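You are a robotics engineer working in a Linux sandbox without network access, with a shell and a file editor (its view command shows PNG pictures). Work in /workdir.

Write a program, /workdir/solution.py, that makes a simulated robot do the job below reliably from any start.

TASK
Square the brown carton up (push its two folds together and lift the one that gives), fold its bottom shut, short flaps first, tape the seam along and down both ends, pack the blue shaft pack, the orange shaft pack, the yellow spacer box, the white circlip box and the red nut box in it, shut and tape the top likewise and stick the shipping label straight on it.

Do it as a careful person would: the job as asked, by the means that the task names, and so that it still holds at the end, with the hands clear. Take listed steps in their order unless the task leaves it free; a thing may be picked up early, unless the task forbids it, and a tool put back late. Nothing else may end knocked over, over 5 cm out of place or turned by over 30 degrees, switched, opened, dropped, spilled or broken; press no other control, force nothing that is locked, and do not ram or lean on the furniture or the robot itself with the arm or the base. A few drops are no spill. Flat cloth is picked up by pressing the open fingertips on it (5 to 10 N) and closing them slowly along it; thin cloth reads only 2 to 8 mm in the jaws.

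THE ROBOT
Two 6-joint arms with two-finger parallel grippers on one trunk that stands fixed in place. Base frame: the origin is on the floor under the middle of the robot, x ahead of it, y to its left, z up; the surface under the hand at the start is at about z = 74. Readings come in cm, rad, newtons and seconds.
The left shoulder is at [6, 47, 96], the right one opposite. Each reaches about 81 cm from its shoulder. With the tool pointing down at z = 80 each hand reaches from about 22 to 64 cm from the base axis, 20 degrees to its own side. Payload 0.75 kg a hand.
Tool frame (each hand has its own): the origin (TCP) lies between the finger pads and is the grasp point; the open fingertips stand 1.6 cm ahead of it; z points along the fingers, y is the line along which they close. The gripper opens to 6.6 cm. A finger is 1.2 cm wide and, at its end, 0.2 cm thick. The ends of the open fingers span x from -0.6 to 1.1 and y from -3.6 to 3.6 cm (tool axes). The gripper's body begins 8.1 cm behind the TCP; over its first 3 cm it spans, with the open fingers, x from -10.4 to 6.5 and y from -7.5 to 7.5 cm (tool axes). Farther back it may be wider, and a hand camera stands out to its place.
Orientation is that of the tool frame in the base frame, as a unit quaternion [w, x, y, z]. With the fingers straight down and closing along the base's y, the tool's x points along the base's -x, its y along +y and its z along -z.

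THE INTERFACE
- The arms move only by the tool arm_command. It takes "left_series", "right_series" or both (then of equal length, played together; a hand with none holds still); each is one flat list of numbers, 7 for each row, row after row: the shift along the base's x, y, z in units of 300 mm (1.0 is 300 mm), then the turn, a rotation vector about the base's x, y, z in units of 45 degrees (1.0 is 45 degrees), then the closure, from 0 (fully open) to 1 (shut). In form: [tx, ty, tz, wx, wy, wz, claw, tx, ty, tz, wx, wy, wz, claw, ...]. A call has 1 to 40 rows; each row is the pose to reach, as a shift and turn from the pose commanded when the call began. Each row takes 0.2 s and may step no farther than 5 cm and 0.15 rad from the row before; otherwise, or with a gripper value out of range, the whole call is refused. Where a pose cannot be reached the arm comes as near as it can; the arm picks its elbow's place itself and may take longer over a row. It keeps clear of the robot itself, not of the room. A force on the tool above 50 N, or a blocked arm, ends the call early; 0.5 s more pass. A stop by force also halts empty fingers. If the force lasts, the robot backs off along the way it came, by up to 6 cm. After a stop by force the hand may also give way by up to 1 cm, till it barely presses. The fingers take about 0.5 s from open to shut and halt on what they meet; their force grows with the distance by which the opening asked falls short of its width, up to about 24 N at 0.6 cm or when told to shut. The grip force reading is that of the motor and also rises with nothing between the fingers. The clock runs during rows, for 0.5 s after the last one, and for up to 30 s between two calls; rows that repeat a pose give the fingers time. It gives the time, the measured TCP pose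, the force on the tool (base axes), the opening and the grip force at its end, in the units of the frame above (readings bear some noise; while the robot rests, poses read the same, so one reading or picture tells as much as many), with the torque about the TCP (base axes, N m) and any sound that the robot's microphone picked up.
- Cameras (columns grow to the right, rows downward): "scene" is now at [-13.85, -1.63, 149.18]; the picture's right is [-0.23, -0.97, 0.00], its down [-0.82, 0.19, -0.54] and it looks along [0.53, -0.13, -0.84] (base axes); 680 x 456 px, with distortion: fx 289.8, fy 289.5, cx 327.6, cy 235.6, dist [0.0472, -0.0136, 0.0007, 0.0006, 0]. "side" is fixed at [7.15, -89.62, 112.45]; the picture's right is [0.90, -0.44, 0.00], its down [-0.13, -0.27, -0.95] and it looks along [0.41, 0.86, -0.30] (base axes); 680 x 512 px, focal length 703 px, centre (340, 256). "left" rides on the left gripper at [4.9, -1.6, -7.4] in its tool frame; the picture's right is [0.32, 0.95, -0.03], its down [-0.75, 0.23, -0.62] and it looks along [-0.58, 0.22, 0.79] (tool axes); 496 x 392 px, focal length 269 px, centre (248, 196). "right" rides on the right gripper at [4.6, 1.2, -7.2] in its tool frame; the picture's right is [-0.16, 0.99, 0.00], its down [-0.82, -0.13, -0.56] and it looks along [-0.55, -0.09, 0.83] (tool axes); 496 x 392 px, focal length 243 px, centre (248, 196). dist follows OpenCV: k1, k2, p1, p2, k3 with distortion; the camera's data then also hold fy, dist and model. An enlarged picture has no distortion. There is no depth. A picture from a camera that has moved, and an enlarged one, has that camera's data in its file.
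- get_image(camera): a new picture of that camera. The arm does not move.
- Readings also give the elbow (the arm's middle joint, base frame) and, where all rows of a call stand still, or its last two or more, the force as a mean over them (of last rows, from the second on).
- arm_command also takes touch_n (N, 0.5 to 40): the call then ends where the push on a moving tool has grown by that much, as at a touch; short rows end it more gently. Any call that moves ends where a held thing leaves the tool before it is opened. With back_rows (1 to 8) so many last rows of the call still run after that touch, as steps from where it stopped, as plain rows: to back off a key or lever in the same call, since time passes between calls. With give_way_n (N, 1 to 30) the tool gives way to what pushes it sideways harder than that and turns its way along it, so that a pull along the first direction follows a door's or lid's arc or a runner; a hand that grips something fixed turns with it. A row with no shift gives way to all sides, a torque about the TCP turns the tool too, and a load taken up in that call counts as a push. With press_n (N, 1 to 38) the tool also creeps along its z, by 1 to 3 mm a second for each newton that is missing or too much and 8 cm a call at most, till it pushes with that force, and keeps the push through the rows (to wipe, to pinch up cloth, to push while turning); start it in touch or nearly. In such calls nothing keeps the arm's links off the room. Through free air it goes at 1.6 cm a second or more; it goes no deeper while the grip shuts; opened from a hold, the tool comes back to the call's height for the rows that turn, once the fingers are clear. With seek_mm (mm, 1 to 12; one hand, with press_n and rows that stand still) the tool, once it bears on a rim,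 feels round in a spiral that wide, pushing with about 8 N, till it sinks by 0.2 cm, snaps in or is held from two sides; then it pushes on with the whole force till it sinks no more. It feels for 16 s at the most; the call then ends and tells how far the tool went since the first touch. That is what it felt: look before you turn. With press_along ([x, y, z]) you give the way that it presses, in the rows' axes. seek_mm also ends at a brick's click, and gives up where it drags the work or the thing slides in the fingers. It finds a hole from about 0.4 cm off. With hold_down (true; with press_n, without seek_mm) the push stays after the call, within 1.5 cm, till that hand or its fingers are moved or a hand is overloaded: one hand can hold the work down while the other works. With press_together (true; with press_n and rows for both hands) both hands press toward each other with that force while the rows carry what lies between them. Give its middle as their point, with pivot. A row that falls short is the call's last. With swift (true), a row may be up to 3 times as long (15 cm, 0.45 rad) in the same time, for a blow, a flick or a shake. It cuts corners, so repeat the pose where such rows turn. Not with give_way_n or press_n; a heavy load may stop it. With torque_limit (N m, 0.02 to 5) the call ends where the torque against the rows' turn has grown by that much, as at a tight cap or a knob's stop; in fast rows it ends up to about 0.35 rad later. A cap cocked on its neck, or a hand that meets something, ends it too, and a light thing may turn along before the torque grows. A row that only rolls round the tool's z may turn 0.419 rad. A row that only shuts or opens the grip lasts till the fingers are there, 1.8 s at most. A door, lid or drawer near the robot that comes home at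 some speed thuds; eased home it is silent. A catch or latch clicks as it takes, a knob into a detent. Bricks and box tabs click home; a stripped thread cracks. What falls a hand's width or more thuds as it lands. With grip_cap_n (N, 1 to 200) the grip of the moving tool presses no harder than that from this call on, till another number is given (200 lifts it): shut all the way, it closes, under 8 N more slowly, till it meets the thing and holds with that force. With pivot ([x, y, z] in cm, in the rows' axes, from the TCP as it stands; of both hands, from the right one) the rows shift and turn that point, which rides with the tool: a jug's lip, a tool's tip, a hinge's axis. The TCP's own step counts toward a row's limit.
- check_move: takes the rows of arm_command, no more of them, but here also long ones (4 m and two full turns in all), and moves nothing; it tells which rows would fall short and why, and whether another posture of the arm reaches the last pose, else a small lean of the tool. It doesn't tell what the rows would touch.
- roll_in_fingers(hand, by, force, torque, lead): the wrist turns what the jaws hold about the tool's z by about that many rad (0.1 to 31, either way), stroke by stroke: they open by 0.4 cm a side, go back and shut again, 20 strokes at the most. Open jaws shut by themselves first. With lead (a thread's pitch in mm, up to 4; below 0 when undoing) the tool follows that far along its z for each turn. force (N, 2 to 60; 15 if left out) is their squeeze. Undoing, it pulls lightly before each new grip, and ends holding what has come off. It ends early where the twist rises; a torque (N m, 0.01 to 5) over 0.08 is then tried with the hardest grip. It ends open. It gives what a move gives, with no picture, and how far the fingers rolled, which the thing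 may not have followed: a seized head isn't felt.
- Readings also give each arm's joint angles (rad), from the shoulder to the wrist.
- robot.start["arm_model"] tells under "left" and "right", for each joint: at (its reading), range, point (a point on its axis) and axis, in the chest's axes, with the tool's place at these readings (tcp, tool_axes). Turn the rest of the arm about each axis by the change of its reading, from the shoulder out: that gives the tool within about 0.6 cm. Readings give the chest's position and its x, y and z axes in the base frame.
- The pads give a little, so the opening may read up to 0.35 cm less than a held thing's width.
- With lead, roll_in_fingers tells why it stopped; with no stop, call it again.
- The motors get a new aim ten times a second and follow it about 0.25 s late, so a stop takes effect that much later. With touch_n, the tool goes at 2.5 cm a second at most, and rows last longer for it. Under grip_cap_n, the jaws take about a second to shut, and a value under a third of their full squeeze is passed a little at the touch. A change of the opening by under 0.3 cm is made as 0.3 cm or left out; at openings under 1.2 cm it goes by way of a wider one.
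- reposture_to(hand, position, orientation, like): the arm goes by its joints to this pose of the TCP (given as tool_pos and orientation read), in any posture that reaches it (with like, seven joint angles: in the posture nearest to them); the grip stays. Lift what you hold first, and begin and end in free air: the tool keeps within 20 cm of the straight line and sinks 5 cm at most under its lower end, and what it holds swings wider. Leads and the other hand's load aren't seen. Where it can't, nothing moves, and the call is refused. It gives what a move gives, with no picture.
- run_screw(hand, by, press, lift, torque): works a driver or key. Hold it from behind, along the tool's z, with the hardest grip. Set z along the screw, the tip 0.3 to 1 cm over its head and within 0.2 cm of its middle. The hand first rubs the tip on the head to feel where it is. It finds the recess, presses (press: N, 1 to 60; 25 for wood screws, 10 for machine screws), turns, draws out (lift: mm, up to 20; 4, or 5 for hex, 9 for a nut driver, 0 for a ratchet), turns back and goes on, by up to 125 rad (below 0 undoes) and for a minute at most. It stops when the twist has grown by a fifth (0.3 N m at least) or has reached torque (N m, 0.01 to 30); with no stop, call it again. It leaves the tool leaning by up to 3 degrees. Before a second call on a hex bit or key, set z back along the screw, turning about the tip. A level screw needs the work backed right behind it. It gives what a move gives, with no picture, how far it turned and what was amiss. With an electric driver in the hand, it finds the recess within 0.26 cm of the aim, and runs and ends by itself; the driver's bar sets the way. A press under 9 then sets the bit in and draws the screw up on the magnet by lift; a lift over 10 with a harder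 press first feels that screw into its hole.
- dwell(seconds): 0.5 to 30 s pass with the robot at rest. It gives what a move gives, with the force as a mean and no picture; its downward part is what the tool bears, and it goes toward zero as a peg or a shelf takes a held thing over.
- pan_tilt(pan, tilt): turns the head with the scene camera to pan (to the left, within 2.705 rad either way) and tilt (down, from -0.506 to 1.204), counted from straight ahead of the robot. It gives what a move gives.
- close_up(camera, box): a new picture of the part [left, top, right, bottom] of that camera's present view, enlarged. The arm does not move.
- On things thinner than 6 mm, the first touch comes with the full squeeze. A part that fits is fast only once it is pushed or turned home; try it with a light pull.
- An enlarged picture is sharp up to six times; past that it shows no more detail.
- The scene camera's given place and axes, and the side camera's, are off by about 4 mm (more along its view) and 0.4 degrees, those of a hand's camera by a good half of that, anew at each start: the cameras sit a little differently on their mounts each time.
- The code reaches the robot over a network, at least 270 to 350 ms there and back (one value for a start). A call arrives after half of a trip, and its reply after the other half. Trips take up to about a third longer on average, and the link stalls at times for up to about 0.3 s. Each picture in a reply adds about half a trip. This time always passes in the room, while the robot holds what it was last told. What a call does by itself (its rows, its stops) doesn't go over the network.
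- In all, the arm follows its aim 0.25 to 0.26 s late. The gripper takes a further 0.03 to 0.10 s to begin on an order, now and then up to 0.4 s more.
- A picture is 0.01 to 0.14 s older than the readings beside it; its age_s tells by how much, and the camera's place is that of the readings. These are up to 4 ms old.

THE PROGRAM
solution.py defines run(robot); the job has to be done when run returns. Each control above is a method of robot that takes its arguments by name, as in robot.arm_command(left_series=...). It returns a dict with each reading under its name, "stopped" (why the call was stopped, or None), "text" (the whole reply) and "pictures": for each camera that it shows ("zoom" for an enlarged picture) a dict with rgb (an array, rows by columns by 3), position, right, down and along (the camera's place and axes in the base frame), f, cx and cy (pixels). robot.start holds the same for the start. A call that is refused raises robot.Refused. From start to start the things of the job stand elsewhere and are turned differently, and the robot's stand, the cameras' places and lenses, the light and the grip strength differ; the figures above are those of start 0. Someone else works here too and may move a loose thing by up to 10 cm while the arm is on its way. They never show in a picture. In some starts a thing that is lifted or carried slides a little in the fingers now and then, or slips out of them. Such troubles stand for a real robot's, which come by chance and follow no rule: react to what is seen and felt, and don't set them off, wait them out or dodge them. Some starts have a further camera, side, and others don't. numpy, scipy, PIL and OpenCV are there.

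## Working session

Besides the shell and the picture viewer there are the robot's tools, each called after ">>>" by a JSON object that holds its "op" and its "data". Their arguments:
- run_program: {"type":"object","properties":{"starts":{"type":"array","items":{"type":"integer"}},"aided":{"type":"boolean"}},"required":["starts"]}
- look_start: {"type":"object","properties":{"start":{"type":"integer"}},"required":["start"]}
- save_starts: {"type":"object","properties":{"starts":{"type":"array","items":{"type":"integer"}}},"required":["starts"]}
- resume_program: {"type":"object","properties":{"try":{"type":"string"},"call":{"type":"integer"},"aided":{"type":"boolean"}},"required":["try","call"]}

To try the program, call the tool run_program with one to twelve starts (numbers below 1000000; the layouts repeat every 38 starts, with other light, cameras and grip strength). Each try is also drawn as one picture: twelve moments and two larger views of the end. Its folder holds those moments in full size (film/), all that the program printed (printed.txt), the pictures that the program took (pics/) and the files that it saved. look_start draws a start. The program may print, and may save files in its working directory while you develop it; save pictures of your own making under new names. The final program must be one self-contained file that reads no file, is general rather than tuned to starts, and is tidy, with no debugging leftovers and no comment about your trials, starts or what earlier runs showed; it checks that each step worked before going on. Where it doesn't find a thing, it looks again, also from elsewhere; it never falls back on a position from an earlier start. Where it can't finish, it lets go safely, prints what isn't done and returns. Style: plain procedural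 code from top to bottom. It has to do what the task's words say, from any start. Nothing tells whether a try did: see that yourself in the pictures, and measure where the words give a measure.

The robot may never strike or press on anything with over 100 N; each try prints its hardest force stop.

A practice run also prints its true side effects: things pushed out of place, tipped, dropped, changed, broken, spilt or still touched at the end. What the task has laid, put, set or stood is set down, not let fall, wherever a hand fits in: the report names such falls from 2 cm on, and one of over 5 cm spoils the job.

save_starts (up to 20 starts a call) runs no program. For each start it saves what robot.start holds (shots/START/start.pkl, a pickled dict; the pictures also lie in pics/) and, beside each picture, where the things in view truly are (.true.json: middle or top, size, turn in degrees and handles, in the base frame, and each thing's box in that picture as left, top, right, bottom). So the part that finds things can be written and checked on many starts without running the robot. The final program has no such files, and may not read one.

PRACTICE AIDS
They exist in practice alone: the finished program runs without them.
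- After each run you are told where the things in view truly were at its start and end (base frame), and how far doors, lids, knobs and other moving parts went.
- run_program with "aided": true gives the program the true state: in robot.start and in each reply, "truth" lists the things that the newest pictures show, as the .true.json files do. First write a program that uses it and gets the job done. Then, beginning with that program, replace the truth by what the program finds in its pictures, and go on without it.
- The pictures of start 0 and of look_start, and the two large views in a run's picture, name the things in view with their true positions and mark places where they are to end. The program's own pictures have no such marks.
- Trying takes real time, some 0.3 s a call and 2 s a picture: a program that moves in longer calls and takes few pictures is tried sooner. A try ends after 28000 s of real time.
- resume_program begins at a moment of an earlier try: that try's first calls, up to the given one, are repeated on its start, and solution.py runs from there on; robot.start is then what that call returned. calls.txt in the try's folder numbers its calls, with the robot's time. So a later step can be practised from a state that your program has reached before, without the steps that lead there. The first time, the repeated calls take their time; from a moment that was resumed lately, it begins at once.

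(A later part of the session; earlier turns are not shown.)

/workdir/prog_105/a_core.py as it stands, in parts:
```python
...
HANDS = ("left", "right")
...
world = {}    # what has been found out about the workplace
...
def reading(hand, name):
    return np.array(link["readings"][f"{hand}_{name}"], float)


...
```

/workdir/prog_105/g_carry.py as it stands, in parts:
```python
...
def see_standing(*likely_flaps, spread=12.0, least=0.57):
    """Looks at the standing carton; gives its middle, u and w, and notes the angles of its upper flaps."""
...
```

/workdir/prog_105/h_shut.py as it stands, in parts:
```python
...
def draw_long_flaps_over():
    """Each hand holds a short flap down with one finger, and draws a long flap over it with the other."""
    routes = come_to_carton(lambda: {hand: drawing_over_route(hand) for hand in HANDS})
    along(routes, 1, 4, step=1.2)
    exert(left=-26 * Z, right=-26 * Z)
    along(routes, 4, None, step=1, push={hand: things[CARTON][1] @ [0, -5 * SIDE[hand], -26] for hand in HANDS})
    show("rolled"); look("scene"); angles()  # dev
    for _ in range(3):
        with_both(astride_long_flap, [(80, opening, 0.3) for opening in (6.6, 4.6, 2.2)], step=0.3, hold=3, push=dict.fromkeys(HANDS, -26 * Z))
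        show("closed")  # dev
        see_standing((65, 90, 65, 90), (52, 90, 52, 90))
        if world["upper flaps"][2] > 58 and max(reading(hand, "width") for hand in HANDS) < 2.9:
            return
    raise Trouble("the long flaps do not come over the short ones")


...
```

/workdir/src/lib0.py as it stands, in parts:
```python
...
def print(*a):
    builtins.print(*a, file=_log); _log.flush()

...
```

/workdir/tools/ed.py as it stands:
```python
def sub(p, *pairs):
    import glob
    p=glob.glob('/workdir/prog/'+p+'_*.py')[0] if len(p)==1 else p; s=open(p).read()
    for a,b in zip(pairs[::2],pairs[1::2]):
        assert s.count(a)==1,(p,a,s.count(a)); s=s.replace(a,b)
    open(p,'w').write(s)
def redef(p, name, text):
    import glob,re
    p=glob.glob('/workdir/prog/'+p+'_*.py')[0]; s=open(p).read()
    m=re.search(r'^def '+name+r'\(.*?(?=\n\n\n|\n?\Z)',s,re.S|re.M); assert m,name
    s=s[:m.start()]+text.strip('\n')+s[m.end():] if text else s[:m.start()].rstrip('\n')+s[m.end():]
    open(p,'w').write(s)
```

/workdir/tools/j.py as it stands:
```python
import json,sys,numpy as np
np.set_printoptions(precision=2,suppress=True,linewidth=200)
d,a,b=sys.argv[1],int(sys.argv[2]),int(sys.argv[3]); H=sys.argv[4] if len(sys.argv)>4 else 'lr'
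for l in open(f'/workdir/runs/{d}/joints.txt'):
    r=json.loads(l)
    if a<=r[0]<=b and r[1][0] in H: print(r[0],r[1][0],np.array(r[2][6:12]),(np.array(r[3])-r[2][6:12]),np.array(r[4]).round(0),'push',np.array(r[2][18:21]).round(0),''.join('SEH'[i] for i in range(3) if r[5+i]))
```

```bash
cd /workdir && diff prog_097/h_shut.py prog/h_shut.py; diff prog_097/g_carry.py prog/g_carry.py; diff prog_097/c_outline.py prog/c_outline.py; diff <(sed -n 1,35p prog_097/f_square.py) <(sed -n 1,35p prog/f_square.py); cat tools/env.py
```

```text
24,25c24,30
<     """A pose with both fingertips on the outside of a short flap."""
<     return on_carton([END + back, 0, HINGE_HEIGHTS[1]] + turn(Y, -angle) @ [0.7, 0, 5], tool(lean(-X, slant), x=-Z), 5.6, hand)
---
>     """A pose with both fingertips on the outside of a short flap.
> 
>     While it is steep, the pads bear on it high up, so that the carton cannot slip sideways and fold flat between the hands.
>     """
>     tip = turn(Y, -angle) @ [np.interp(angle, [45, 90], [0.3, 0.7]), 0, np.interp(angle, [55, 90], [6.3, 5])]
>     fingers = tool(lean(-X, np.interp(angle, [-20, 0, 22, 45], [slant, 73, 58, slant])), x=-Z)
>     return on_carton([END + back, 0, HINGE_HEIGHTS[1]] + tip, fingers, 5.6, hand)
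56c61
<     rows = [(-20, 3), (-20, 1)] + [(angle,) for angle in (0, 22, 45, 70, 90, 110, 80, 45)] + [(45, 7)]
---
>     rows = [(-20, 2.5), (-20, 0.5)] + [(angle,) for angle in (0, 22, 45, 70, 90, 110, 80, 45)] + [(45, 6)]
78c78
< def carry_by_flaps(goal, lift=1.5, bearing=0.0):
---
> def carry_by_flaps(goal):
79a80
>     lift, bearing = (0.5, 7) if world["packed"] else (1.5, 0)
# exec this: program namespace for offline work
import os,sys,glob
os.makedirs('/tmp/dry',exist_ok=True); os.chdir('/tmp/dry')
for _p in sorted(glob.glob('/workdir/prog/[a-z]_*.py'))+['/workdir/prog/dev.py']: exec(compile(open(_p).read(),_p,'exec'))
os.chdir('/workdir'); STATE=''
def note(*a): print(*map(_f,a))
def dev_view(*a,**k): pass
def load(f,state=True):
    d=pickle.load(open(f,'rb'))
    if 'view' in d: d['view']['rgb']=cv2.imdecode(d['view']['rgb'],1)
    if state:
        for k in ('arms','world','solids','things','DEV','link'): globals()[k].clear(); globals()[k].update(d.get(k,{}))
    return d
def mont(ims,cols,scale=1,out='/workdir/v/a.png'):
    ims=[cv2.resize(i,None,fx=scale,fy=scale,interpolation=cv2.INTER_AREA if scale<1 else cv2.INTER_LINEAR) for i in ims]; h=max(i.shape[0] for i in ims); w=max(i.shape[1] for i in ims)
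    M=np.zeros((h*((len(ims)-1)//cols+1),w*cols,3),np.uint8)
    for k,i in enumerate(ims): M[k//cols*h:k//cols*h+i.shape[0],k%cols*w:k%cols*w+i.shape[1]]=i if i.ndim==3 else i[...,None]
    cv2.imwrite(out,M[...,::-1])
def draw(view,parts,col=(0,255,0),im=None):
    im=view['rgb'].copy() if im is None else im
    cv2.drawContours(im,cv2.findContours(silhouette(view,parts),cv2.RETR_LIST,cv2.CHAIN_APPROX_NONE)[0],-1,col,1); return im
```

```bash
cd /workdir && cat > tools/fiterr.py <<'E'
import sys,re,glob,numpy as np
for f in sorted(glob.glob(f'/workdir/runs/{sys.argv[1]}_*/log.txt')):
    L=open(f).read().split('\n'); R=[]
    for a,b in zip(L,L[1:]):
        m=re.match(r'(\d+) carton fit \[(.*)\] (\S+) (\S+)',a); t=re.match(r'\d+ +carton \((.*?)\) (\S+) (\S+) +\{(.*)\}',b)
        if m and t:
            n=np.array(m[2].split(),float)
            if len(n)<8: continue
            c=np.array(t[1].split(),float); y=float(t[2]); best=None
            for s in (90,-90):
                d=n[:2]-c[:2]-8.2*np.array([np.cos(np.radians(y+s)),np.sin(np.radians(y+s))])
                if best is None or np.hypot(*d)<np.hypot(*best): best=d
            R.append((int(m[1]),*best,(n[2]-y+90)%180-90,float(m[3]),n[4:],t[4]))
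    if not R: continue
    g=np.median([r[1:4] for r in R],0); print(f.split('/')[3],len(R),g.round(1))
    for r in R:
        e=np.array(r[1:4])-g
        if np.hypot(*e[:2])>float(sys.argv[2]) or abs(e[2])>2.5: print('   ',r[0],e.round(1),r[4],r[5].round(),r[6][:100])
E
python3 tools/fiterr.py 105 0.55; cat prog/j_tape.py
```

```text
105_start0 49 [-0.2  0.3  0. ]
105_start11 28 [ 0.5 -0.2 -0. ]
105_start12 53 [-0.3 -0.2 -0.2]
    301 [-0.6 -0.1 -0. ] 0.83 [63. 90. 34. 90.] backB:70.6 backwall:88.0 frontB:67.6 frontT:-4.0 leftB:93.2 leftwall:92.0 rightB:93.4
    384 [-0.6 -0.1  0.2] 0.78 [68. 91. 35. 90.] backB:70.7 backwall:87.9 frontB:67.6 frontT:-3.5 leftB:93.9 leftwall:92.1 rightB:93.8
105_start13 49 [-0.3  0.2  0.5]
105_start14 53 [-0.   0.2 -0.2]
105_start16 33 [-0.3  0.3  0.4]
105_start26 49 [ 0.4 -0.   0.2]
105_start4 51 [ 0.3 -0.2 -0.4]
105_start6 30 [0.1 0.2 0.6]
    381 [  8.4  -7.  -61.5] 0.19 [ 0. 85. 23. 85.] 
    382 [ 18.1  -6.7 -30. ] 0.28 [91. 89. 55. 90.] 
    383 [ 18.5  -6.8 -29.7] 0.22 [91. 89. 46. 90.] 
    394 [  6.2 -19.3  22.4] 0.14 [89. 90. 86. 90.] 
    395 [  7.7 -13.5 -17.1] 0.27 [41. 85. 25. 85.] 
    396 [  6.7 -12.4 -17.4] 0.33 [44. 85. 21. 85.] 
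105_start8 49 [0.3 0.2 0.2]
105_start9 49 [-0.2  0.2  0.3]
# ------------------------------------------------------------------ taping

# The roller's way over the carton, as rows of u, height and the gun's slant.
UP_RIGHT_END = [(17.5, 0.8, -55), (14.7, 0.5, -55), (14.7, 3, -57), (14.7, 5.4, -58)]
OVER_EDGE = [(16, 6.5, -55), (15, 7.8, -40), (12.2, 7.5, -15)]
TO_MIDDLE = [(12.2, 7.5, -15), (12, 6.15, -15), (0, 6.15, -15)]
FROM_MIDDLE = [(0.5, 7.2, -10), (0.5, 6.15, -10), (-8, 6.15, 0), (-13.3, 6.15, 15)]
ROUND_EDGE = [(-14.5, 7, 30), (-16, 6.3, 45), (-15.8, 4.6, 56)]
DOWN_LEFT_END = [(-15.8, 4.6, 56), (-14.7, 4.4, 57), (-14.7, 2.2, 60), (-14.7, 0, 63)]
CUT_OFF = [(-15.4, 0, 35), (-20, 1, 35), (-20, 6, 20), (-19, 12, 0)]
BESIDE_GUN = (GUN, "table", "left")
TAB_HEIGHTS = (3.8, 1.4)   # where the tape has to show on the ends


def gun_on_carton(along_seam, height, slant):
    """The gun's middle and axes with its roller in the plane of the seam."""
    middle, axes, _ = things[CARTON]
    gun_axes = axes @ turn(Y, 90 - slant) @ turn(X, 90)
    return middle + axes @ [along_seam, 0, height] - gun_axes @ GUN_ROLLER, gun_axes


def taping_route(rows):
    """The right hand's poses for rows of the roller's way; with less slant where the arm would not reach."""
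    def route(way, height, slant):
        return [holding_at("right", gun_on_carton(way, height, slant))]

    return [route(*most_room("right", [(way, height, share * slant) for share in np.linspace(1, 0.6, 11)], route, (*solids, *HANDS, "table"), 0.7)[1])[0]
            for way, height, slant in rows]


def route_to_gun(slant, swivel=0, frame=None):
    """Poses that lead to the gun's handle, just behind the roll."""
    fingers = turn(Z, swivel) @ tool(lean(X, slant), x=X)
    return [in_frame(frame or things[GUN], GUN_GRIP + (slant - GUN_SLANT) / 35 * X + up * Z, fingers, 5.5) for up in (10, 3, 0)]


def take_gun():
    """Takes the gun without disturbing the left hand, even if that needs more than one try."""
    for _ in range(3):
        find(GUN)
        _, grip = most_room("right", itertools.product(GUN_SLANTS[:-2], GUN_SWIVELS), route_to_gun, BESIDE_GUN, 0.9)
        note("roomiest", "gun", _, grip)  # dev
        try:
            return take("right", GUN, functools.partial(route_to_gun, *grip))
        except Trouble as trouble:
            note("RETRY", str(trouble))  # dev
            print(f"Trouble in taking the gun: {trouble}.")
            free_hand("right")
    raise Trouble("the gun cannot be taken")


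def slide_gun(slants):
    """Slides the gun to the place nearest its own where it can be gripped at one of these slants while the carton is at the taping place."""
    def handy(place, enough):
        return (min(gap_to_others(GUN, block) for block in gun_blocks(*place[:2])) > enough - 0.9
                and most_room("right", zip(slants), lambda slant: route_to_gun(slant, 0, place), BESIDE_GUN, enough)[0] >= enough)

    middle, axes, half = world.setdefault("gun's place", find(GUN))
    shifts = sorted((length([x, y, yaw / 10]), x, y, yaw) for x in range(-6, 15) for y in range(-6, 7) for yaw in (0, 9, -9, 18, -18))
    for size, x, y, yaw in shifts:
        goal = middle + [x, y, 0], turn(Z, yaw) @ axes, half
        with carton_imagined(carton_blocks(*standing_frame(*world["taping place"]), SHUT, world["lower flaps"])):
            if not handy(goal, min(1.2 + size, 1.8)):
                continue
        note("slide gun", x, y, yaw, shift_between(goal, things[GUN]))  # dev
        if shift_between(goal, things[GUN]) < 0.5:
            return
        room, grip = most_room("right", itertools.product(GUN_SLANTS, GUN_SWIVELS),
                               lambda *grip: route_to_gun(*grip) + route_to_gun(*grip, goal)[::-1], BESIDE_GUN)
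        note("roomiest", "slide", room, grip)  # dev
        if room > 0:
            grasp("right", GUN, functools.partial(route_to_gun, *grip))
            move(step=0.6, swing=2, hold=1, right=[holding_at("right", goal)])
            leave("right", goal)
            return park("right")


def put_gun_back():
    (middle, axes, _), own = find(GUN), world["gun's place"]
    if length(middle - own[0]) > 3.5 or np.degrees(angle_between(axes, own[1])) > 22:
        slide_gun(GUN_SLANTS)


def beside_seam(up):
    """The pose in which one pad of the left hand holds the carton down at its far edge, out of the gun's way."""
    fingers = tool(lean(heading(-35), 58), x=-Z) @ turn(Z, -40)
    return on_carton([-4, 6.8, CARTON_HALF[2] + 0.3 + up] + FULL_OPENING / 2 * fingers[:, 1], fingers, FULL_OPENING)


def roll_on(rows, push):
    """Rolls through the rows, and presses from the second on.

    Where the arm goes farther than the carton lets the roller, the gun has tilted in the jaws; the arm then follows up.
    """
    move(step=0.8, swing=4, right=taping_route(rows[:1]))
    for row in rows[1:-1]:
        for _ in range(3):
            move(step=0.6, swing=4, hold=2, push={"left": -22 * Z - 0.7 * push * FLAT, "right": push},
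                 left=[pose_sent("left")], right=taping_route([row]))
            middle, axes = carried_frame("right")
            roller, give = middle + axes @ GUN_ROLLER, push + 10 * (push @ axes[:, 1]) * axes[:, 1]
            beyond = (roller - on_carton([row[0], 0, row[1]], axes, 0)[0]) @ unit(push)
            back = -beyond * give / (give @ unit(push))
            axes = matrix_of(np.cross(axes[:, 0], back) / (GUN_ROLLER - GUN_GRIP)[0]) @ axes
            note_grip("right", GUN, (roller + back - axes @ GUN_ROLLER, axes))
            dev_gun("on %.2f" % beyond)  # dev
            if beyond < 0.35:
                break
    move(step=0.6, swing=4, right=taping_route(rows[-2:]))
    dev_gun("rolled")  # dev


def lift_roller(rows):
    """Eases the roller off the carton and looks how the gun sits in the jaws by now."""
    move(step=0.7, swing=5, push={"left": -22 * Z, "right": 0 * Z}, left=[pose_sent("left")], right=taping_route(rows))
    see_in_hand("right")
    dev_gun("seen")  # dev


def run_tape(force):
    """Rolls the tape up the right end, along the seam and down the left end, and cuts it."""
    travel("right", taping_route([(19, 9, -22)] + UP_RIGHT_END + TO_MIDDLE + ROUND_EDGE))
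    see_in_hand("right")
    link["sounds"] = ""  # dev
    lift_roller(UP_RIGHT_END[:1])
    roll_on(UP_RIGHT_END, -force * see_shut()[1])
    lift_roller(OVER_EDGE)
    roll_on(TO_MIDDLE, -force * Z)
    exert(left=0 * Z)
    move(left=[shifted("left", Z), astride_seam("left", 35, 4)])
    travel("left", [beside_seam(up) for up in (4, 0)])
    move(step=1, left=[beside_seam(0)])
    exert(left=-22 * Z)
    lift_roller(FROM_MIDDLE[:1])
    _, u, _ = see_shut()
    roll_on(FROM_MIDDLE, -force * Z)
    lift_roller(ROUND_EDGE)
    roll_on(DOWN_LEFT_END, force * u)
    move(step=0.6, swing=3, right=taping_route(CUT_OFF[:1]))
    lift_roller(CUT_OFF[1:2])
    move(step=1, swing=4, right=taping_route(CUT_OFF[2:]))
    exert(left=0 * Z)
    move(left=[beside_seam(4)])
    park("left")


def tape_shows(view, spots):
    """For each spot (u, height) in the plane of the seam, whether it is more strongly coloured than the board on both sides, or glints."""
    middle, axes, _ = things[CARTON]
    points = np.array([[[way, side, height] for side in (-1.2, 1.2, -4.2, 4.2)] for way, height in spots])
    pixels = project(view, middle + points @ axes.T)[0].astype(np.float32)
    red, _, blue = cv2.remap(colour_logs(view, 2.0), pixels, None, cv2.INTER_LINEAR, borderMode=cv2.BORDER_REPLICATE).T
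    contrast = (red - blue)[:2].mean(0) / (red - blue)[2:].max(0) + 3 * (red[:2].mean(0) - red[2:].max(0))
    dev_view("tape", view, pixels=pixels); note("tape", contrast)  # dev
    hidden = cv2.remap(hidden_part(view).astype(np.uint8), pixels, None, cv2.INTER_NEAREST).any(1)
    return (contrast > 1.35) & (hidden | (np.abs(red[2] - red[3]) < 0.3))


def tape_on_top_and_left_end():
    """Looks at the flaps, which no hand is on. Without tape they are not shut: half open, they can have the same outline."""
    see_standing(world["upper flaps"], SHUT, (46, 90, 46, 90), HALF_OPEN, (0, 55, 0, 55), (33, 85, 0, 85), (0, 85, 33, 85))
    if max(world["upper flaps"][::2]) < 12:
        return False
    spots = [(-CARTON_HALF[0], height) for height in TAB_HEIGHTS] + [(way, CARTON_HALF[2]) for way in range(-12, 13, 3)]
    taped = tape_shows(look_closely(corners_of(*things[CARTON]), 3), spots)
    if taped[2:].sum() > 3:
        see_standing(SHUT, spread=2)
    elif world["upper flaps"][2] > 72:
        see_standing(HALF_OPEN, spread=2)
    return taped.all()


def tape_on_right_end():
    """The scene camera cannot see this end; the right hand's can."""
    def route(back, up, slant):
        return [on_carton([END + back, 0, up], tool(lean(-X, slant), x=-Z), FULL_OPENING)]

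    travel("right", route(*roomiest("right", itertools.product((6, 9), (7, 10), (25, 15, 35)), route)))
    view = look("right")
    park("right")
    return tape_shows(view, [(CARTON_HALF[0], height) for height in TAB_HEIGHTS]).all()


def seal():
    """Shuts the carton and tapes it; again as long as the tape shows a gap."""
    forces = [7, 8.5]
    while not (tape_on_top_and_left_end() and tape_on_right_end()):
        if not forces:
            raise Trouble("the tape does not lie all along the seam and down both ends")
        if shift_between(things[CARTON], (*standing_frame(*world["taping place"]), CARTON_HALF)) > 2.5:
            if max(world["upper flaps"]) < 15:
                carry_by_flaps(world["taping place"])
            elif not world["packed"]:
                carry_by_ends(world["taping place"])
        fold_shut()
        take_gun()
        as_taken = arms["right"]["grip"]
        run_tape(forces.pop(0))
        arms["right"]["grip"] = as_taken
        put_down("right", things[GUN])
        park("right")
```

```bash
cd /workdir && python3 - <<'E'
exec(open('/workdir/tools/ed.py').read())
sub('h','''        see_standing((65, 90, 65, 90), (52, 90, 52, 90))
        if world["upper flaps"][2] > 58 and max(reading(hand, "width") for hand in HANDS) < 2.9:''','''        see_standing((70, 90, 70, 90), spread=3)
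        if max(reading(hand, "width") for hand in HANDS) < 2.75:''')
E
awk '$1>=287 && $1<=335' runs/105_start16/log.txt | cut -c1-250 | head -50; sed -n 288,312p runs/105_start16/calls.txt | cut -c1-150;  python3 tools/j.py 105_start16 286 312 l
```

```text
287 closed l p [34.38 -7.62 93.02] dp [-0.01 -0.18  0.06] dR [-0.6 -0.2  0.1] F [  6.4 -10.5  28. ] w 2.28
287 closed r p [ 36.56 -25.94  92.94] dp [-0.09  0.4  -0.02] dR [-0.   0.4  0.3] F [-8.3  2.5 26.2] w 2.35
288 carton fit [ 35.49 -16.83 -64.23  91.42  71.06  92.33  53.5   90.  ] 0.77 0.57
288  carton (28.60 -20.80 87.00) -65.00 90  {backB:72.3 backwall:87.7 frontB:71.9 leftB:94.6 leftwall:92.3 rightB:94.5}
288 TROUBLE the long flaps do not come over the short ones (seal:1980 fold_shut:1632 draw_long_flaps_over:1592)
288 CKPT trouble t 633.80 cpu 64.79
300 OFF POSTURE left [ 1.07  0.14  1.91 -0.24  0.01 -1.1 ] [ 1.07  0.14  1.91 -2.19 -0.    0.84]
302 OFF POSTURE left [-0.2  -0.5   1.75  3.08 -1.3  -3.08] [-0.25 -0.5   1.75  0.    1.3   0.  ]
306 OFF POSTURE left [-0.2  -0.5   1.75  3.08 -1.3  -3.08] [-0.25 -0.5   1.75  0.    1.3   0.  ]
307 OFF POSTURE left [-0.2  -0.5   1.75  3.08 -1.3  -3.08] [-0.25 -0.5   1.75  0.    1.3   0.  ]
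308 carton fit [ 34.22 -13.35 -64.88  89.68  41.07  90.29  28.35  90.  ] 0.84 0.77
308  carton (27.10 -17.00 87.00) -65.00 90  {rightB:86.2}
309 tape [ 0.99  0.93  0.57  0.54  0.56 -0.32 -0.57 -0.6   0.56  0.56  0.65]
309 roomiest left 1.95 (-180 -17)
309 roomiest right 1.54 (-180 -17)
310 OFF POSTURE left [ 1.08  0.14  2.28  3.08  0.55 -3.05] [ 1.1   0.14  2.28  0.   -0.55  0.04]
313 carton fit [ 34.2  -13.35 -64.74  89.51  40.93  94.84  27.56  90.  ] 0.83 0.74
313  carton (27.10 -17.00 87.00) -65.00 90  {backB:38.1 frontB:40.5 leftB:86.2 rightB:86.2}
314 OFF POSTURE left [ 1.08  0.34  2.29  3.08  0.74 -3.06] [ 1.1   0.34  2.29  0.01 -0.75  0.03]
315 OFF POSTURE left [ 1.08  0.38  2.21  3.08  0.72 -3.07] [ 1.1   0.38  2.21  0.01 -0.71  0.03]
316 OFF POSTURE left [ 1.08  0.38  2.2   3.08  0.7  -3.06] [ 1.1   0.38  2.21  0.01 -0.71  0.03]
316 squeeze l p [28.22 -0.52 88.84] dp [-0.03  0.08 -0.66] dR [ 1.4  1.5 -1.5] F [-9.1 15.8  1.3] w 6.6
316 squeeze r p [ 40.05 -25.9   89.45] dp [-0.15  0.19 -0.06] dR [-0.1  0.2 -0.2] F [ 14.  -10.4  -4.4] w 6.54
317 OFF POSTURE left [ 1.08  0.36  2.2   3.08  0.69 -3.05] [ 1.1   0.35  2.21  0.01 -0.69  0.03]
318 OFF POSTURE left [ 1.09  0.36  2.18  3.08  0.68 -3.05] [ 1.3   0.46  1.99  0.68 -0.66 -0.39]
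318 carried l p [28.5  -1.3  90.38] dp [1.07 4.53 0.07] dR [  0.2   1.2 -13.8] F [-4.7  7.3  3.9] w 6.6
318 carried r p [ 43.75 -26.91  90.26] dp [-0.82  1.26 -0.04] dR [0.2 0.6 1.8] F [-11.2  -1.    1.8] w 6.54
319  carton (28.60 -17.90 87.00) -62.00 90  {backB:38.1 frontB:40.3 leftB:86.2 rightB:86.2}
320 OFF POSTURE left [ 1.09  0.36  2.18  3.08  0.68 -3.05] [ 1.3   0.49  1.99  0.66 -0.67 -0.37]
321 OFF POSTURE left [ 1.09  0.36  2.18  3.08  0.68 -3.05] [ 1.3   0.49  1.99  0.66 -0.67 -0.37]
322 OFF POSTURE left [ 1.09  0.36  2.18  3.08  0.68 -3.05] [ 1.33  0.25  2.07  0.85 -0.57 -0.57]
323 carton fit [ 35.49 -13.83 -61.5   89.43  39.8   90.4   36.79  90.  ] 0.82 0.73
323  carton (28.60 -17.90 87.00) -62.00 90  {backB:38.1 frontB:40.3 leftB:86.2 rightB:86.2}
324 OFF POSTURE left [ 0.95  0.13  2.1   2.24  0.16 -3.07] [ 0.98  0.13  2.14 -0.31 -0.22 -0.52]
327 carton fit [ 35.49 -13.82 -61.55  89.47  39.91  90.51  30.88  90.  ] 0.74 0.71
327  carton (28.60 -17.90 87.00) -62.00 90  {backB:38.1 frontB:40.3 leftB:86.2 rightB:86.2}
328 OFF POSTURE left [ 0.98  0.36  1.8   2.25  0.12 -3.07] [ 0.99  0.37  1.82 -0.39 -0.14 -0.43]
329 OFF POSTURE left [ 0.98  0.36  1.8   2.26  0.12 -3.07] [ 0.99  0.37  1.82 -0.39 -0.14 -0.43]
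330 OFF POSTURE left [ 1.05  0.35  1.78  1.74  0.03 -3.07] [ 1.04  0.36  1.8  -0.19 -0.1  -1.16]
330 rolled l p [34.14 -5.15 94.48] dp [-0.91 -0.03 -0.39] dR [ 3.3  2.7 -0.1] F [-0.9 -0.9 12.1] w 6.26
330 rolled r p [ 36.23 -22.61  94.54] dp [ 0.29 -0.05 -0.33] dR [ 0.2 -1.   0.2] F [-4.2 -2.1 19.2] w 6.27
331  carton (28.20 -18.80 87.00) -64.00 90  {backB:44.7 frontB:48.5 frontT:3.0 leftB:98.4 rightB:94.4}
332 OFF POSTURE left [ 1.05  0.37  1.79  1.72  0.03 -3.08] [ 1.04  0.37  1.87 -0.07 -0.17 -1.29]
332 closed l p [33.98 -4.64 92.91] dp [-0.25 -0.25 -0.05] dR [ 5.4  2.8 -0.2] F [-0.5 -3.  19. ] w 2.12
332 closed r p [ 36.63 -22.96  92.96] dp [-0.11  0.29 -0.  ] dR [-0.2  0.5  0.2] F [-5.8  1.3 23.9] w 2.53
333 carton fit [ 35.52 -14.87 -64.89  90.82  75.26  92.2   73.85  90.  ] 0.82 0.59
333  carton (28.30 -18.80 87.00) -65.00 90  {backB:73.5 frontB:72.8 leftB:93.5 rightB:94.1}
333 CKPT  t 735.70 cpu 71.15
288 634.1 s close_up
289 635.3 s close_up
290 637.2 s arm_command
291 638.4 s arm_command
292 641.1 s arm_command
293 642.9 s arm_command
294 644.8 s arm_command
295 645.8 s reposture_to
296 651.1 s arm_command
297 652.4 s arm_command
298 654.2 s arm_command
299 656.1 s arm_command
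300 660.8 s arm_command
301 663.9 s reposture_to
302 672.4 s arm_command
303 673.4 s reposture_to
304 674.6 s arm_command
305 676.4 s arm_command
306 677.6 s arm_command
307 679.5 s arm_command
308 679.8 s close_up
309 683.6 s close_up
310 689.7 s arm_command
311 690.7 s reposture_to
312 696.2 s arm_command
287 l [ 1.07  0.44  1.74 -0.02 -0.12 -1.32] [ 0.    0.   -0.    0.02 -0.01 -0.02] [  6. -10.  28.] push [  0.   0. -26.] 
290 l [ 1.07  0.44  1.74 -0.02 -0.12 -1.32] [-0.    0.   -0.   -0.06 -0.01  0.07] [ 2. -2.  7.] push [0. 0. 0.] 
297 l [ 1.07  0.44  1.74 -0.02 -0.12 -1.32] [-0.    0.   -0.   -0.06 -0.01  0.06] [ 1. -1.  8.] push [0. 0. 0.] 
298 l [ 1.07  0.44  1.74 -0.02 -0.12 -1.32] [-0.   -0.01 -0.   -0.06 -0.02  0.06] [-0. -0. 14.] push [0. 0. 0.] 
299 l [ 1.07  0.28  1.86 -0.07 -0.08 -1.28] [ 0.    0.01  0.   -0.03 -0.    0.03] [  5. -10.  -3.] push [0. 0. 0.] 
300 l [ 1.07  0.14  1.91 -2.19 -0.    0.84] [-0.    0.01  0.    1.94  0.01 -1.94] [ 5. -8. -3.] push [0. 0. 0.] 
302 l [-0.25 -0.5   1.75  0.    1.3   0.  ] [ 0.05  0.   -0.    3.08 -2.6  -3.08] [ 1. -1. -6.] push [0. 0. 0.] E
306 l [-0.25 -0.5   1.75  0.    1.3   0.  ] [ 0.05  0.   -0.    3.08 -2.6  -3.08] [ 2. -1. -6.] push [0. 0. 0.] E
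307 l [-0.25 -0.5   1.75  0.    1.3   0.  ] [ 0.05  0.   -0.    3.08 -2.6  -3.08] [ 2. -0. -6.] push [0. 0. 0.] E
310 l [ 1.1   0.14  2.28  0.   -0.55  0.04] [-0.02  0.   -0.    3.08  1.11 -3.09] [ 0. -2.  5.] push [0. 0. 0.] E
```

```bash
cd /workdir && grep -c 'OFF POST' runs/{09[5-7],10[0-5]}_*/log.txt | grep -v ':0' | tr '\n' ' '; echo; for r in $(grep -l 'OFF POST' runs/{09[6-7],10[0-5]}_*/log.txt); do echo $r; grep -m2 'OFF POST' $r; done; awk '$1>=427' runs/105_start12/log.txt | grep -v 'carton fit\|  carton\|spotted' | cut -c1-250 | head -60
```

```text
runs/095_start1/log.txt:7 runs/095_start15/log.txt:3 runs/096_start11/log.txt:6 runs/096_start15/log.txt:3 runs/104_start2/log.txt:3 runs/105_start12/log.txt:3 runs/105_start13/log.txt:2 runs/105_start16/log.txt:35 
runs/096_start11/log.txt
125 OFF POSTURE left [ 0.88  0.69  1.78 -0.05 -0.05  0.09] [ 0.87  0.69  1.79  3.01  0.06 -2.97]
257 OFF POSTURE left [ 0.88  0.68  1.79 -0.15 -0.05  0.18] [ 0.88  0.68  1.79  3.01  0.05 -2.98]
runs/096_start15/log.txt
127 OFF POSTURE left [ 0.77  0.66  1.8  -0.07 -0.03  0.11] [ 0.76  0.66  1.8   2.89  0.03 -2.86]
128 OFF POSTURE left [ 0.77  0.66  1.8  -0.13 -0.04  0.17] [ 0.76  0.67  1.8   2.97  0.04 -2.94]
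runs/104_start2/log.txt
430 OFF POSTURE left [ 0.5   1.15  0.92 -0.28  0.01  0.2 ] [ 0.5   1.15  0.92 -2.4  -0.01  2.32]
432 OFF POSTURE left [ 0.5   1.2   0.89 -0.27  0.    0.19] [ 0.5   1.2   0.89 -1.34 -0.    1.26]
runs/105_start12/log.txt
351 OFF POSTURE left [ 1.13  0.36  1.7   1.61 -0.08 -3.08] [ 1.13  0.35  1.68 -1.37  0.09 -0.09]
395 OFF POSTURE left [ 1.13  0.35  1.7   1.6  -0.07 -3.08] [ 1.13  0.35  1.69 -1.36  0.07 -0.11]
runs/105_start13/log.txt
527 OFF POSTURE left [ 0.44  0.15  2.57  0.85  0.01 -0.95] [ 0.44  0.15  2.57  1.64  0.02 -1.74]
531 OFF POSTURE left [ 0.45  0.24  2.51  2.44  0.02 -2.53] [ 0.44  0.23  2.52  2.1   0.02 -2.2 ]
runs/105_start16/log.txt
300 OFF POSTURE left [ 1.07  0.14  1.91 -0.24  0.01 -1.1 ] [ 1.07  0.14  1.91 -2.19 -0.    0.84]
302 OFF POSTURE left [-0.2  -0.5   1.75  3.08 -1.3  -3.08] [-0.25 -0.5   1.75  0.    1.3   0.  ]
427 CKPT  t 935.40 cpu 92.17
434 astride carton (30.60 -20.10 87.70) -61.00 90  {backB:72.3 backT:3.0 backwall:87.8 frontB:70.6 leftB:94.0 leftwall:92.2}
434 astride r p [ 39.02 -19.35  95.03] dp [-0.29  0.28  0.36] dR [ 0.5  0.3 -0.2] F [ 1.1 -0.3  7.6] w 6.61
437 fork out carton (30.60 -20.10 87.70) -61.00 90  {backB:68.7 backT:3.2 backwall:87.8 frontB:70.5 leftwall:92.2}
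439 held r p [ 38.93 -19.26  93.35] dp [-0.2   0.46  0.18] dR [ 0.9  0.3 -0. ] F [-3.7 -1.3 15.2] w 6.61
445 held l p [31.77 -6.55 93.02] dp [-0.07  0.05 -0.06] dR [-0.1 -0.3 -0. ] F [ 0.8 -0.4 22.7] w 5.11
450 roomiest gun 2.67 (38 0)
456 grip red tape gun r p [ 32.8  -47.89  75.63] dp [ 0.3   0.27 -0.15] dR [-0.1 -0.3  0.3] F [-2.8 -0.1  5.8] w 2.2
457 trial r p [ 32.28 -48.1   77.51] dp [-0.22  0.06 -0.26] dR [-0.1  0.5  0.4] F [  5.    4.1 -12.6] w 2.2
457 strength 73.87 126.00
458 ! (stopped in row 10 (right hand): the held thing left the tool; the commanded pose is now the measured one)
459 RETRY stopped in row 10 (right hand): the held thing left the tool; the commanded pose is now the measured one
464 roomiest gun 1.28 (8 0)
470 grip red tape gun r p [ 27.5  -45.03  75.65] dp [-0.08  0.09 -0.12] dR [-0.2 -0.2  0.5] F [ 1.4 -0.8  6.1] w 2.17
471 trial r p [ 27.61 -45.01  77.69] dp [ 0.03  0.11 -0.08] dR [-0.3  0.   0.2] F [ -1.4  -1.  -12.1] w 2.17
471 strength 84.31 126.00
472 lifted r p [ 27.51 -45.09  85.74] dp [-0.06  0.03 -0.04] dR [0.1 0.1 0.2] F [  0.8   0.6 -11.2] w 2.17
474 in hand red tape gun [-0.04  0.16 -0.26  2.6  43.1   0.97] 0.93 0.72 (off [0.2  0.27 0.15])
476 in hand red tape gun [-0.25  0.01  0.04 -1.32 -1.17 -3.37] 0.91 0.66 (off [0.15 0.02 0.2 ])
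477 seen true [17.66 -0.39  1.3 ] model [17.49 -0.71  1.51] sent [17.31 -0.52  1.96] w 2.17 carton [0.35 0.02 0.17] 0 
481 on 0.28 true [14.87  0.06 -0.19] model [14.7  -0.24  0.13] sent [14.98 -0.    0.2 ] w 2.17 carton [0.33 0.02 0.17] 0 
482 ! (heard: rip)
483 on 0.31 true [14.86  0.02  1.92] model [14.7  -0.35  2.41] sent [15.01 -0.    2.65] w 2.2 carton [0.33 0.02 0.17] 1 
484 ! (heard: rip)
485 rolled true [14.74  0.16  3.92] model [14.47 -0.19  5.05] sent [14.7 -0.   5.4] w 2.27 carton [0.33 0.02 0.17] 2 
487 in hand red tape gun [ 0.56  0.01 -0.04  0.01  1.67  0.1 ] 0.95 0.65 (off [ 0.29 -0.07  0.11])
488 seen true [12.2  0.7  6.9] model [12.14  0.47  6.64] sent [12.09  0.58  6.91] w 2.2 carton [0.33 0.02 0.17] 2 
490 ! (heard: rip)
491 on 0.43 true [11.52  0.01  6.24] model [11.42 -0.26  6.15] sent [11.36 -0.    6.58] w 2.17 carton [0.33 0.02 0.17] 3 
493 on 0.23 true [11.85 -0.1   6.14] model [11.54 -0.27  6.15] sent [11.66 -0.    6.37] w 2.2 carton [0.33 0.02 0.17] 3 
493 UNREACHABLE right now [ 0.12 -0.1   1.63 -2.66 -1.09  2.75] worst 0 22 [ 47.91 -33.19 111.1 ] [ 0.12 -0.1   1.63  0.48  1.08 -0.4 ] [ 0.12 -0.1   1.63 -2.66 -1.09  2.75] first [ 0.12 -0.1   1.63  0.48  1.08 -0.4 ] last [ 0.51 -0.18  1.71  0.22  0
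493 TROUBLE the right arm does not reach (seal:1983 run_tape:1913 roll_on:1894 move:491 eased_path:483)
493 CKPT trouble t 1066.20 cpu 95.70
497 ! (heard: snap)
499 ! (right hand out of reach, approached as far as the arm can: row 2 (row 2: the arm would meet the robot's body; short by 1.1 cm and 0.0 rad))
499 RECOVERY right hand out of reach, approached as far as the arm can: row 2 (row 2: the arm would meet the robot's body; short by 1.1 cm and 0.0 rad)
508 ! (right hand out of reach, approached as far as the arm can: row 2 (row 2: the arm would meet the robot's body; short by 1.0 cm and 0.0 rad))
508 RECOVERY right hand out of reach, approached as far as the arm can: row 2 (row 2: the arm would meet the robot's body; short by 1.0 cm and 0.0 rad)
510 CKPT end t 1102.30 cpu 96.12
```

```bash
cd /workdir && cat prog/i_take.py; awk '$1>=520 && $1<=600' runs/105_start4/log.txt | grep -v 'carton fit\|  carton' | cut -c1-250 | head -40
```

```text
# ------------------------------------------------------------------ taking things and setting them down

GUN_GRIP, GUN_ROLLER, GUN_HANDLE = np.array([-3.3, -1.7, -1.4]), np.array([14.5, -5.15, 0.0]), 2.4
GUN_SLANT = 38   # leaning so, the fingers lie along enough of the handle to hold it against the roller's push
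GUN_SLANTS, GUN_SWIVELS = range(GUN_SLANT, -15, -6), (0, 7, -7)
WEIGHTS = {**dict.fromkeys(PACKS, 5.5), **dict.fromkeys(BOXES, 1.5), GUN: 3.5, LABEL: 0.0}
SQUEEZES = {**dict.fromkeys(PACKS, 20), **dict.fromkeys(BOXES, 12), GUN: 200}


def check_unmoved(hand, name):
    """Looks at a thing from the hand that is about to take it."""
    if not (confirmed(name, look(hand)) or confirmed(name, look_closely(corners_of(*things[name]), 5))):
        raise Trouble(f"the {name} was moved")


def come_around(hand, name, route):
    """Takes a hand through the first two poses of route() to a thing, and watches on the way that this stays where it is."""
    travel(hand, route())
    for last in (False, True):
        check_unmoved(hand, name)
        move(**{hand: route()[1:2]})
        as_seen = things[name]
        if last or confirmed(name, look(hand)):
            return note_place(name, as_seen)
        note("NEAR", name)  # dev
        move(**{hand: route()[:1]})


def gripped(hand, name):
    width = GUN_HANDLE if name == GUN else 2 * things[name][2][1]
    return -1.0 < reading(hand, "width") - width < 1.4


def balls_of(blocks):
    """Rows of x, y, z and radius of balls that fill the blocks."""
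    return np.array([[*(middle + way * axes[:, 0]), length(half[1:])] for middle, axes, half in blocks
                     for way in np.linspace(-1, 1, int(half[0] / half[1]) + 1) * (half[0] - half[1])])


def note_grip(hand, name, frame):
    """Notes that a hand holds a thing whose middle and axes are now as the frame gives them."""
    (tip, fingers), (middle, axes) = pose_now(hand), frame[:2]
    balls = balls_of(gun_blocks(middle, axes) if name == GUN else [(middle, axes, things[name][2])])
    balls[:, :3] = (balls[:, :3] - tip) @ fingers
    arms[hand].update({"holds": name, "grip": ((tip - middle) @ axes, axes.T @ fingers), "load": balls, "weight": WEIGHTS[name],
                       "weight point": (middle - tip) @ fingers, "working point": (middle + axes @ GUN_ROLLER * (name == GUN) - tip) @ fingers})
    solids.pop(name, None)


def close_on(hand, name):
    """Shuts the jaws on a thing, which squares itself up between them."""
    if pose_now(hand)[0][2] > pose_sent(hand)[0][2] + 0.8:
        raise Trouble(f"the fingers do not get round the {name}")
    set_jaws(0, [hand], SQUEEZES[name])
    show("grip " + name, [hand])  # dev
    if not gripped(hand, name):
        raise Trouble(f"the {name} is not in the jaws")
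    (tip, fingers), (middle, axes, _) = pose_now(hand), things[name]
    squared = matrix_of(np.cross(axes[:, 1], fingers[:, 1]) * np.sign(axes[:, 1] @ fingers[:, 1])) @ axes
    offset = (tip - middle) @ axes * [1, 0, 1] + GUN_GRIP * Y * (name == GUN)
    note_grip(hand, name, (tip - squared @ offset, squared))
    things[name] = lying_under(name, carried_frame(hand))


def grasp(hand, name, route):
    """Grips a thing. route() gives the poses that lead to the grip, from where the thing was last seen."""
    come_around(hand, name, lambda: route() + [(route()[-1][0] + 5 * Z, *route()[-1][1:])])
    move(step=0.7, hold=1, **{hand: route()[2:]})
    close_on(hand, name)


def take(hand, name, route):
    """Grips a thing and lifts it."""
    grasp(hand, name, route)
    move(step=0.5, hold=2, **{hand: [shifted(hand, 2 * Z)]})
    show("trial", [hand]); note("strength", strength_to_spare(hand, *pose_now(hand), WEIGHTS[name]), arms[hand]["strength"])  # dev
    if pose_now(hand)[0][2] < pose_sent(hand)[0][2] - 1.2:
        arms[hand]["strength"] -= 6 + min(strength_to_spare(hand, *pose_now(hand), WEIGHTS[name]), 6)
        move(step=0.5, **{hand: [shifted(hand, -2 * Z)]})
        raise Trouble(f"the {name} is too heavy at this reach")
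    move(step=0.8, **{hand: [shifted(hand, (8 if name == GUN else 3) * Z)]})
    show("lifted", [hand])  # dev
    if not gripped(hand, name):
        raise Trouble(f"the {name} has slipped out")


def holding_at(hand, frame):
    """The pose that brings what a hand holds to this middle and these axes."""
    return in_frame(frame, *arms[hand]["grip"], arms[hand]["opening"])


def carried_frame(hand):
    (tip, fingers), (offset, grip) = pose_now(hand), arms[hand]["grip"]
    return tip - fingers @ grip.T @ offset, fingers @ grip.T


def lying_under(name, frame):
    """A thing as it would lie on the table right under this middle and these axes."""
    return frame[0] * FLAT + things[name][0][2] * Z, turn(Z, yaw_of(frame[1][:, 0])), things[name][2]


def see_in_hand(hand):
    """Corrects the noted grip by a picture, since a thing may slide or swing between the pads."""
    name, (middle, axes), grip = arms[hand]["holds"], carried_frame(hand), arms[hand]["grip"][0]
    if not gripped(hand, name):
        raise Trouble(f"the {name} has slipped out")

    def block(numbers):
        turned = axes @ matrix_of(np.radians(numbers[3:]))
        return middle + axes @ (grip + numbers[:3]) - turned @ grip, turned, things[name][2]

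    def shape(numbers):
        return looks_of(name, block(numbers))[0]

    guesses = [np.array([0, 0, 0, 0, swing, 0]) for swing in (0, 6, -6, 12, -12, 18, -18, 25, -25, 33, -33)]
    view = look_closely(np.vstack(shape(guesses[0])), 5)
    hidden = hidden_part(view, as_parts(solids[CARTON]) if middle[2] < things[CARTON][0][2] + 5 else ())
    numbers, agreement, seen = best_fit(view, name.split()[0], hidden, shape, guesses, [0.5, 0.1, 0.4, 2, 8, 4 if name == GUN else 0.5])
    dev_view("held", view, parts=shape(numbers)); note("in hand", name, numbers, agreement, seen, dev_off(name, block(numbers)))  # dev
    if agreement > 0.65 and seen > 0.25:
        note_grip(hand, name, block(numbers))


def put_down(hand, block):
    """Sets what a hand holds on the table, to lie like this block."""
    route = [holding_at(hand, (block[0] + up * Z, block[1])) for up in (10 if arms[hand]["holds"] == GUN else 5, 3, 0)]
    travel(hand, route)
    move(step=1, **{hand: route[1:2]})
    move(step=0.5, hold=1, **{hand: route[2:]})
    leave(hand, block)


def leave(hand, block):
    note_place(arms[hand]["holds"], block)
    release(hand, FULL_OPENING)
    withdraw(hand, 7)


def release(hand, opening):
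    let_go_of_load(hand)
    move(hold=1, **{hand: [pose_sent(hand)]})
    set_jaws(opening, [hand])
520 inside ((blue [ 0.09  2.89 -3.13] 88.00 0) (orange [ 0.04 -2.51 -3.03] -92.00 0) (yellow [-8.13 -0.04  0.27] 89.00 2))
524 inside ((blue [ 0.09  2.89 -3.13] 88.00 0) (orange [ 0.04 -2.51 -3.03] -92.00 0) (yellow [-8.13 -0.14  0.17] 89.00 0))
525 CKPT packing the white circlip box t 1197.90 cpu 62.70
527 spotted white circlip box scene 0.86 0.62 [37.43 16.64 76.88] -88.50 err [-0.49 -0.29 -0.05] 1.50
527 plan white circlip box (left (0 32 0) (8.80 0 -1.70) 40)
529 not confirmed white circlip box left [ 3.06  1.05 -0.   -1.39] 0.75 0.47
530 spotted white circlip box scene 0.87 0.64 [37.35 16.63 76.88] -90.50 err [-0.56 -0.29 -0.05] -0.50
532 not confirmed white circlip box left [3.67 1.26 0.   1.08] 0.86 0.46
532 NEAR white circlip box
534 not confirmed white circlip box left [ 2.87  1.08 -0.01 -0.45] 0.73 0.47
535 spotted white circlip box scene 0.86 0.64 [37.35 16.63 76.88] -90.50 err [-0.57 -0.29 -0.05] -0.50
538 grip white circlip box l p [37.55 15.8  76.1 ] dp [ 0.21 -0.09  0.02] dR [ 0.  -0.3  0.1] F [-5.6  3.9  1.7] w 3.9
538 TROUBLE the white circlip box is not in the jaws (pack:2393 take:1715 grasp:1710 close_on:1698)
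538 CKPT trouble t 1222.40 cpu 66.76
553 spotted white circlip box scene 0.82 0.62 [37.03 16.74 76.83] -90.70 err [-0.49 -0.18 -0.1 ] -0.70
553 plan white circlip box (left (0 32 0) (8.80 0 -1.70) 40)
555 not confirmed white circlip box left [ 3.13  0.87 -0.   -0.58] 0.76 0.48
556 spotted white circlip box scene 0.82 0.63 [36.94 16.74 76.83] -92.10 err [-0.58 -0.18 -0.1 ] -2.10
558 not confirmed white circlip box left [3.95 1.08 0.   1.08] 0.84 0.46
558 NEAR white circlip box
560 not confirmed white circlip box left [ 3.03  0.95 -0.01  0.48] 0.74 0.47
561 spotted white circlip box scene 0.76 0.58 [36.93 16.75 76.83] -92.60 err [-0.59 -0.17 -0.1 ] -2.60
564 grip white circlip box l p [37.04 15.92 75.77] dp [ 0.14 -0.09 -0.26] dR [-0.  -0.2 -0.2] F [-5.8  3.   2.8] w 3.9
564 TROUBLE the white circlip box is not in the jaws (pack:2393 take:1715 grasp:1710 close_on:1698)
564 CKPT trouble t 1271.70 cpu 70.94
579 spotted white circlip box scene 0.94 0.78 [36.71 17.06 76.75] -96.20 err [-0.31  0.13 -0.18] -3.20
579 plan white circlip box (left (0 32 0) (8.80 0 -1.70) 40)
581 not confirmed white circlip box left [ 3.31  0.73 -0.    2.78] 0.79 0.50
582 spotted white circlip box scene 0.86 0.72 [36.62 17.05 76.75] -97.00 err [-0.39  0.13 -0.18] -4.00
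584 not confirmed white circlip box left [3.97 1.06 0.   6.97] 0.77 0.46
584 NEAR white circlip box
586 not confirmed white circlip box left [ 3.24  0.81 -0.01  3.34] 0.78 0.50
587 spotted white circlip box scene 0.84 0.70 [36.64 17.04 76.75] -97.00 err [-0.38  0.12 -0.18] -4.00
590 grip white circlip box l p [36.74 16.15 75.92] dp [ 0.19 -0.14 -0.03] dR [ 0.  -0.3  0.1] F [-5.8  2.3  2.3] w 3.9
591 trial l p [36.77 16.03 78.38] dp [ 0.22 -0.27  0.42] dR [-0.3 -0.6 -0.3] F [ 6.2 -4.1 -5.9] w 3.9
591 strength 53.10 126.00
592 lifted l p [36.6  16.15 81.18] dp [ 0.05 -0.15  0.23] dR [-0.1 -0.4 -0.3] F [-0.8  0.8 -5.5] w 3.89
594 in hand white circlip box [ 0.06  0.05  0.11 -0.06 -4.39 -0.11] 0.82 0.55 (off [-0.06  0.06  0.4 ])
597 down l p [ 35.84 -14.26  80.43] dp [-0.16 -0.3   0.32] dR [-0.5 -0.4 -0.3] F [ 1.2 -2.1  3.8] w 3.87
598 inside ((blue [ 0.13  2.8  -3.13] 88.00 0) (orange [ 0.07 -2.5  -3.13] -92.00 0) (yellow [-8.1  -0.12  0.17] 89.00 0) (white [ 9.31 -0.15  0.37] -92.00 4))
```

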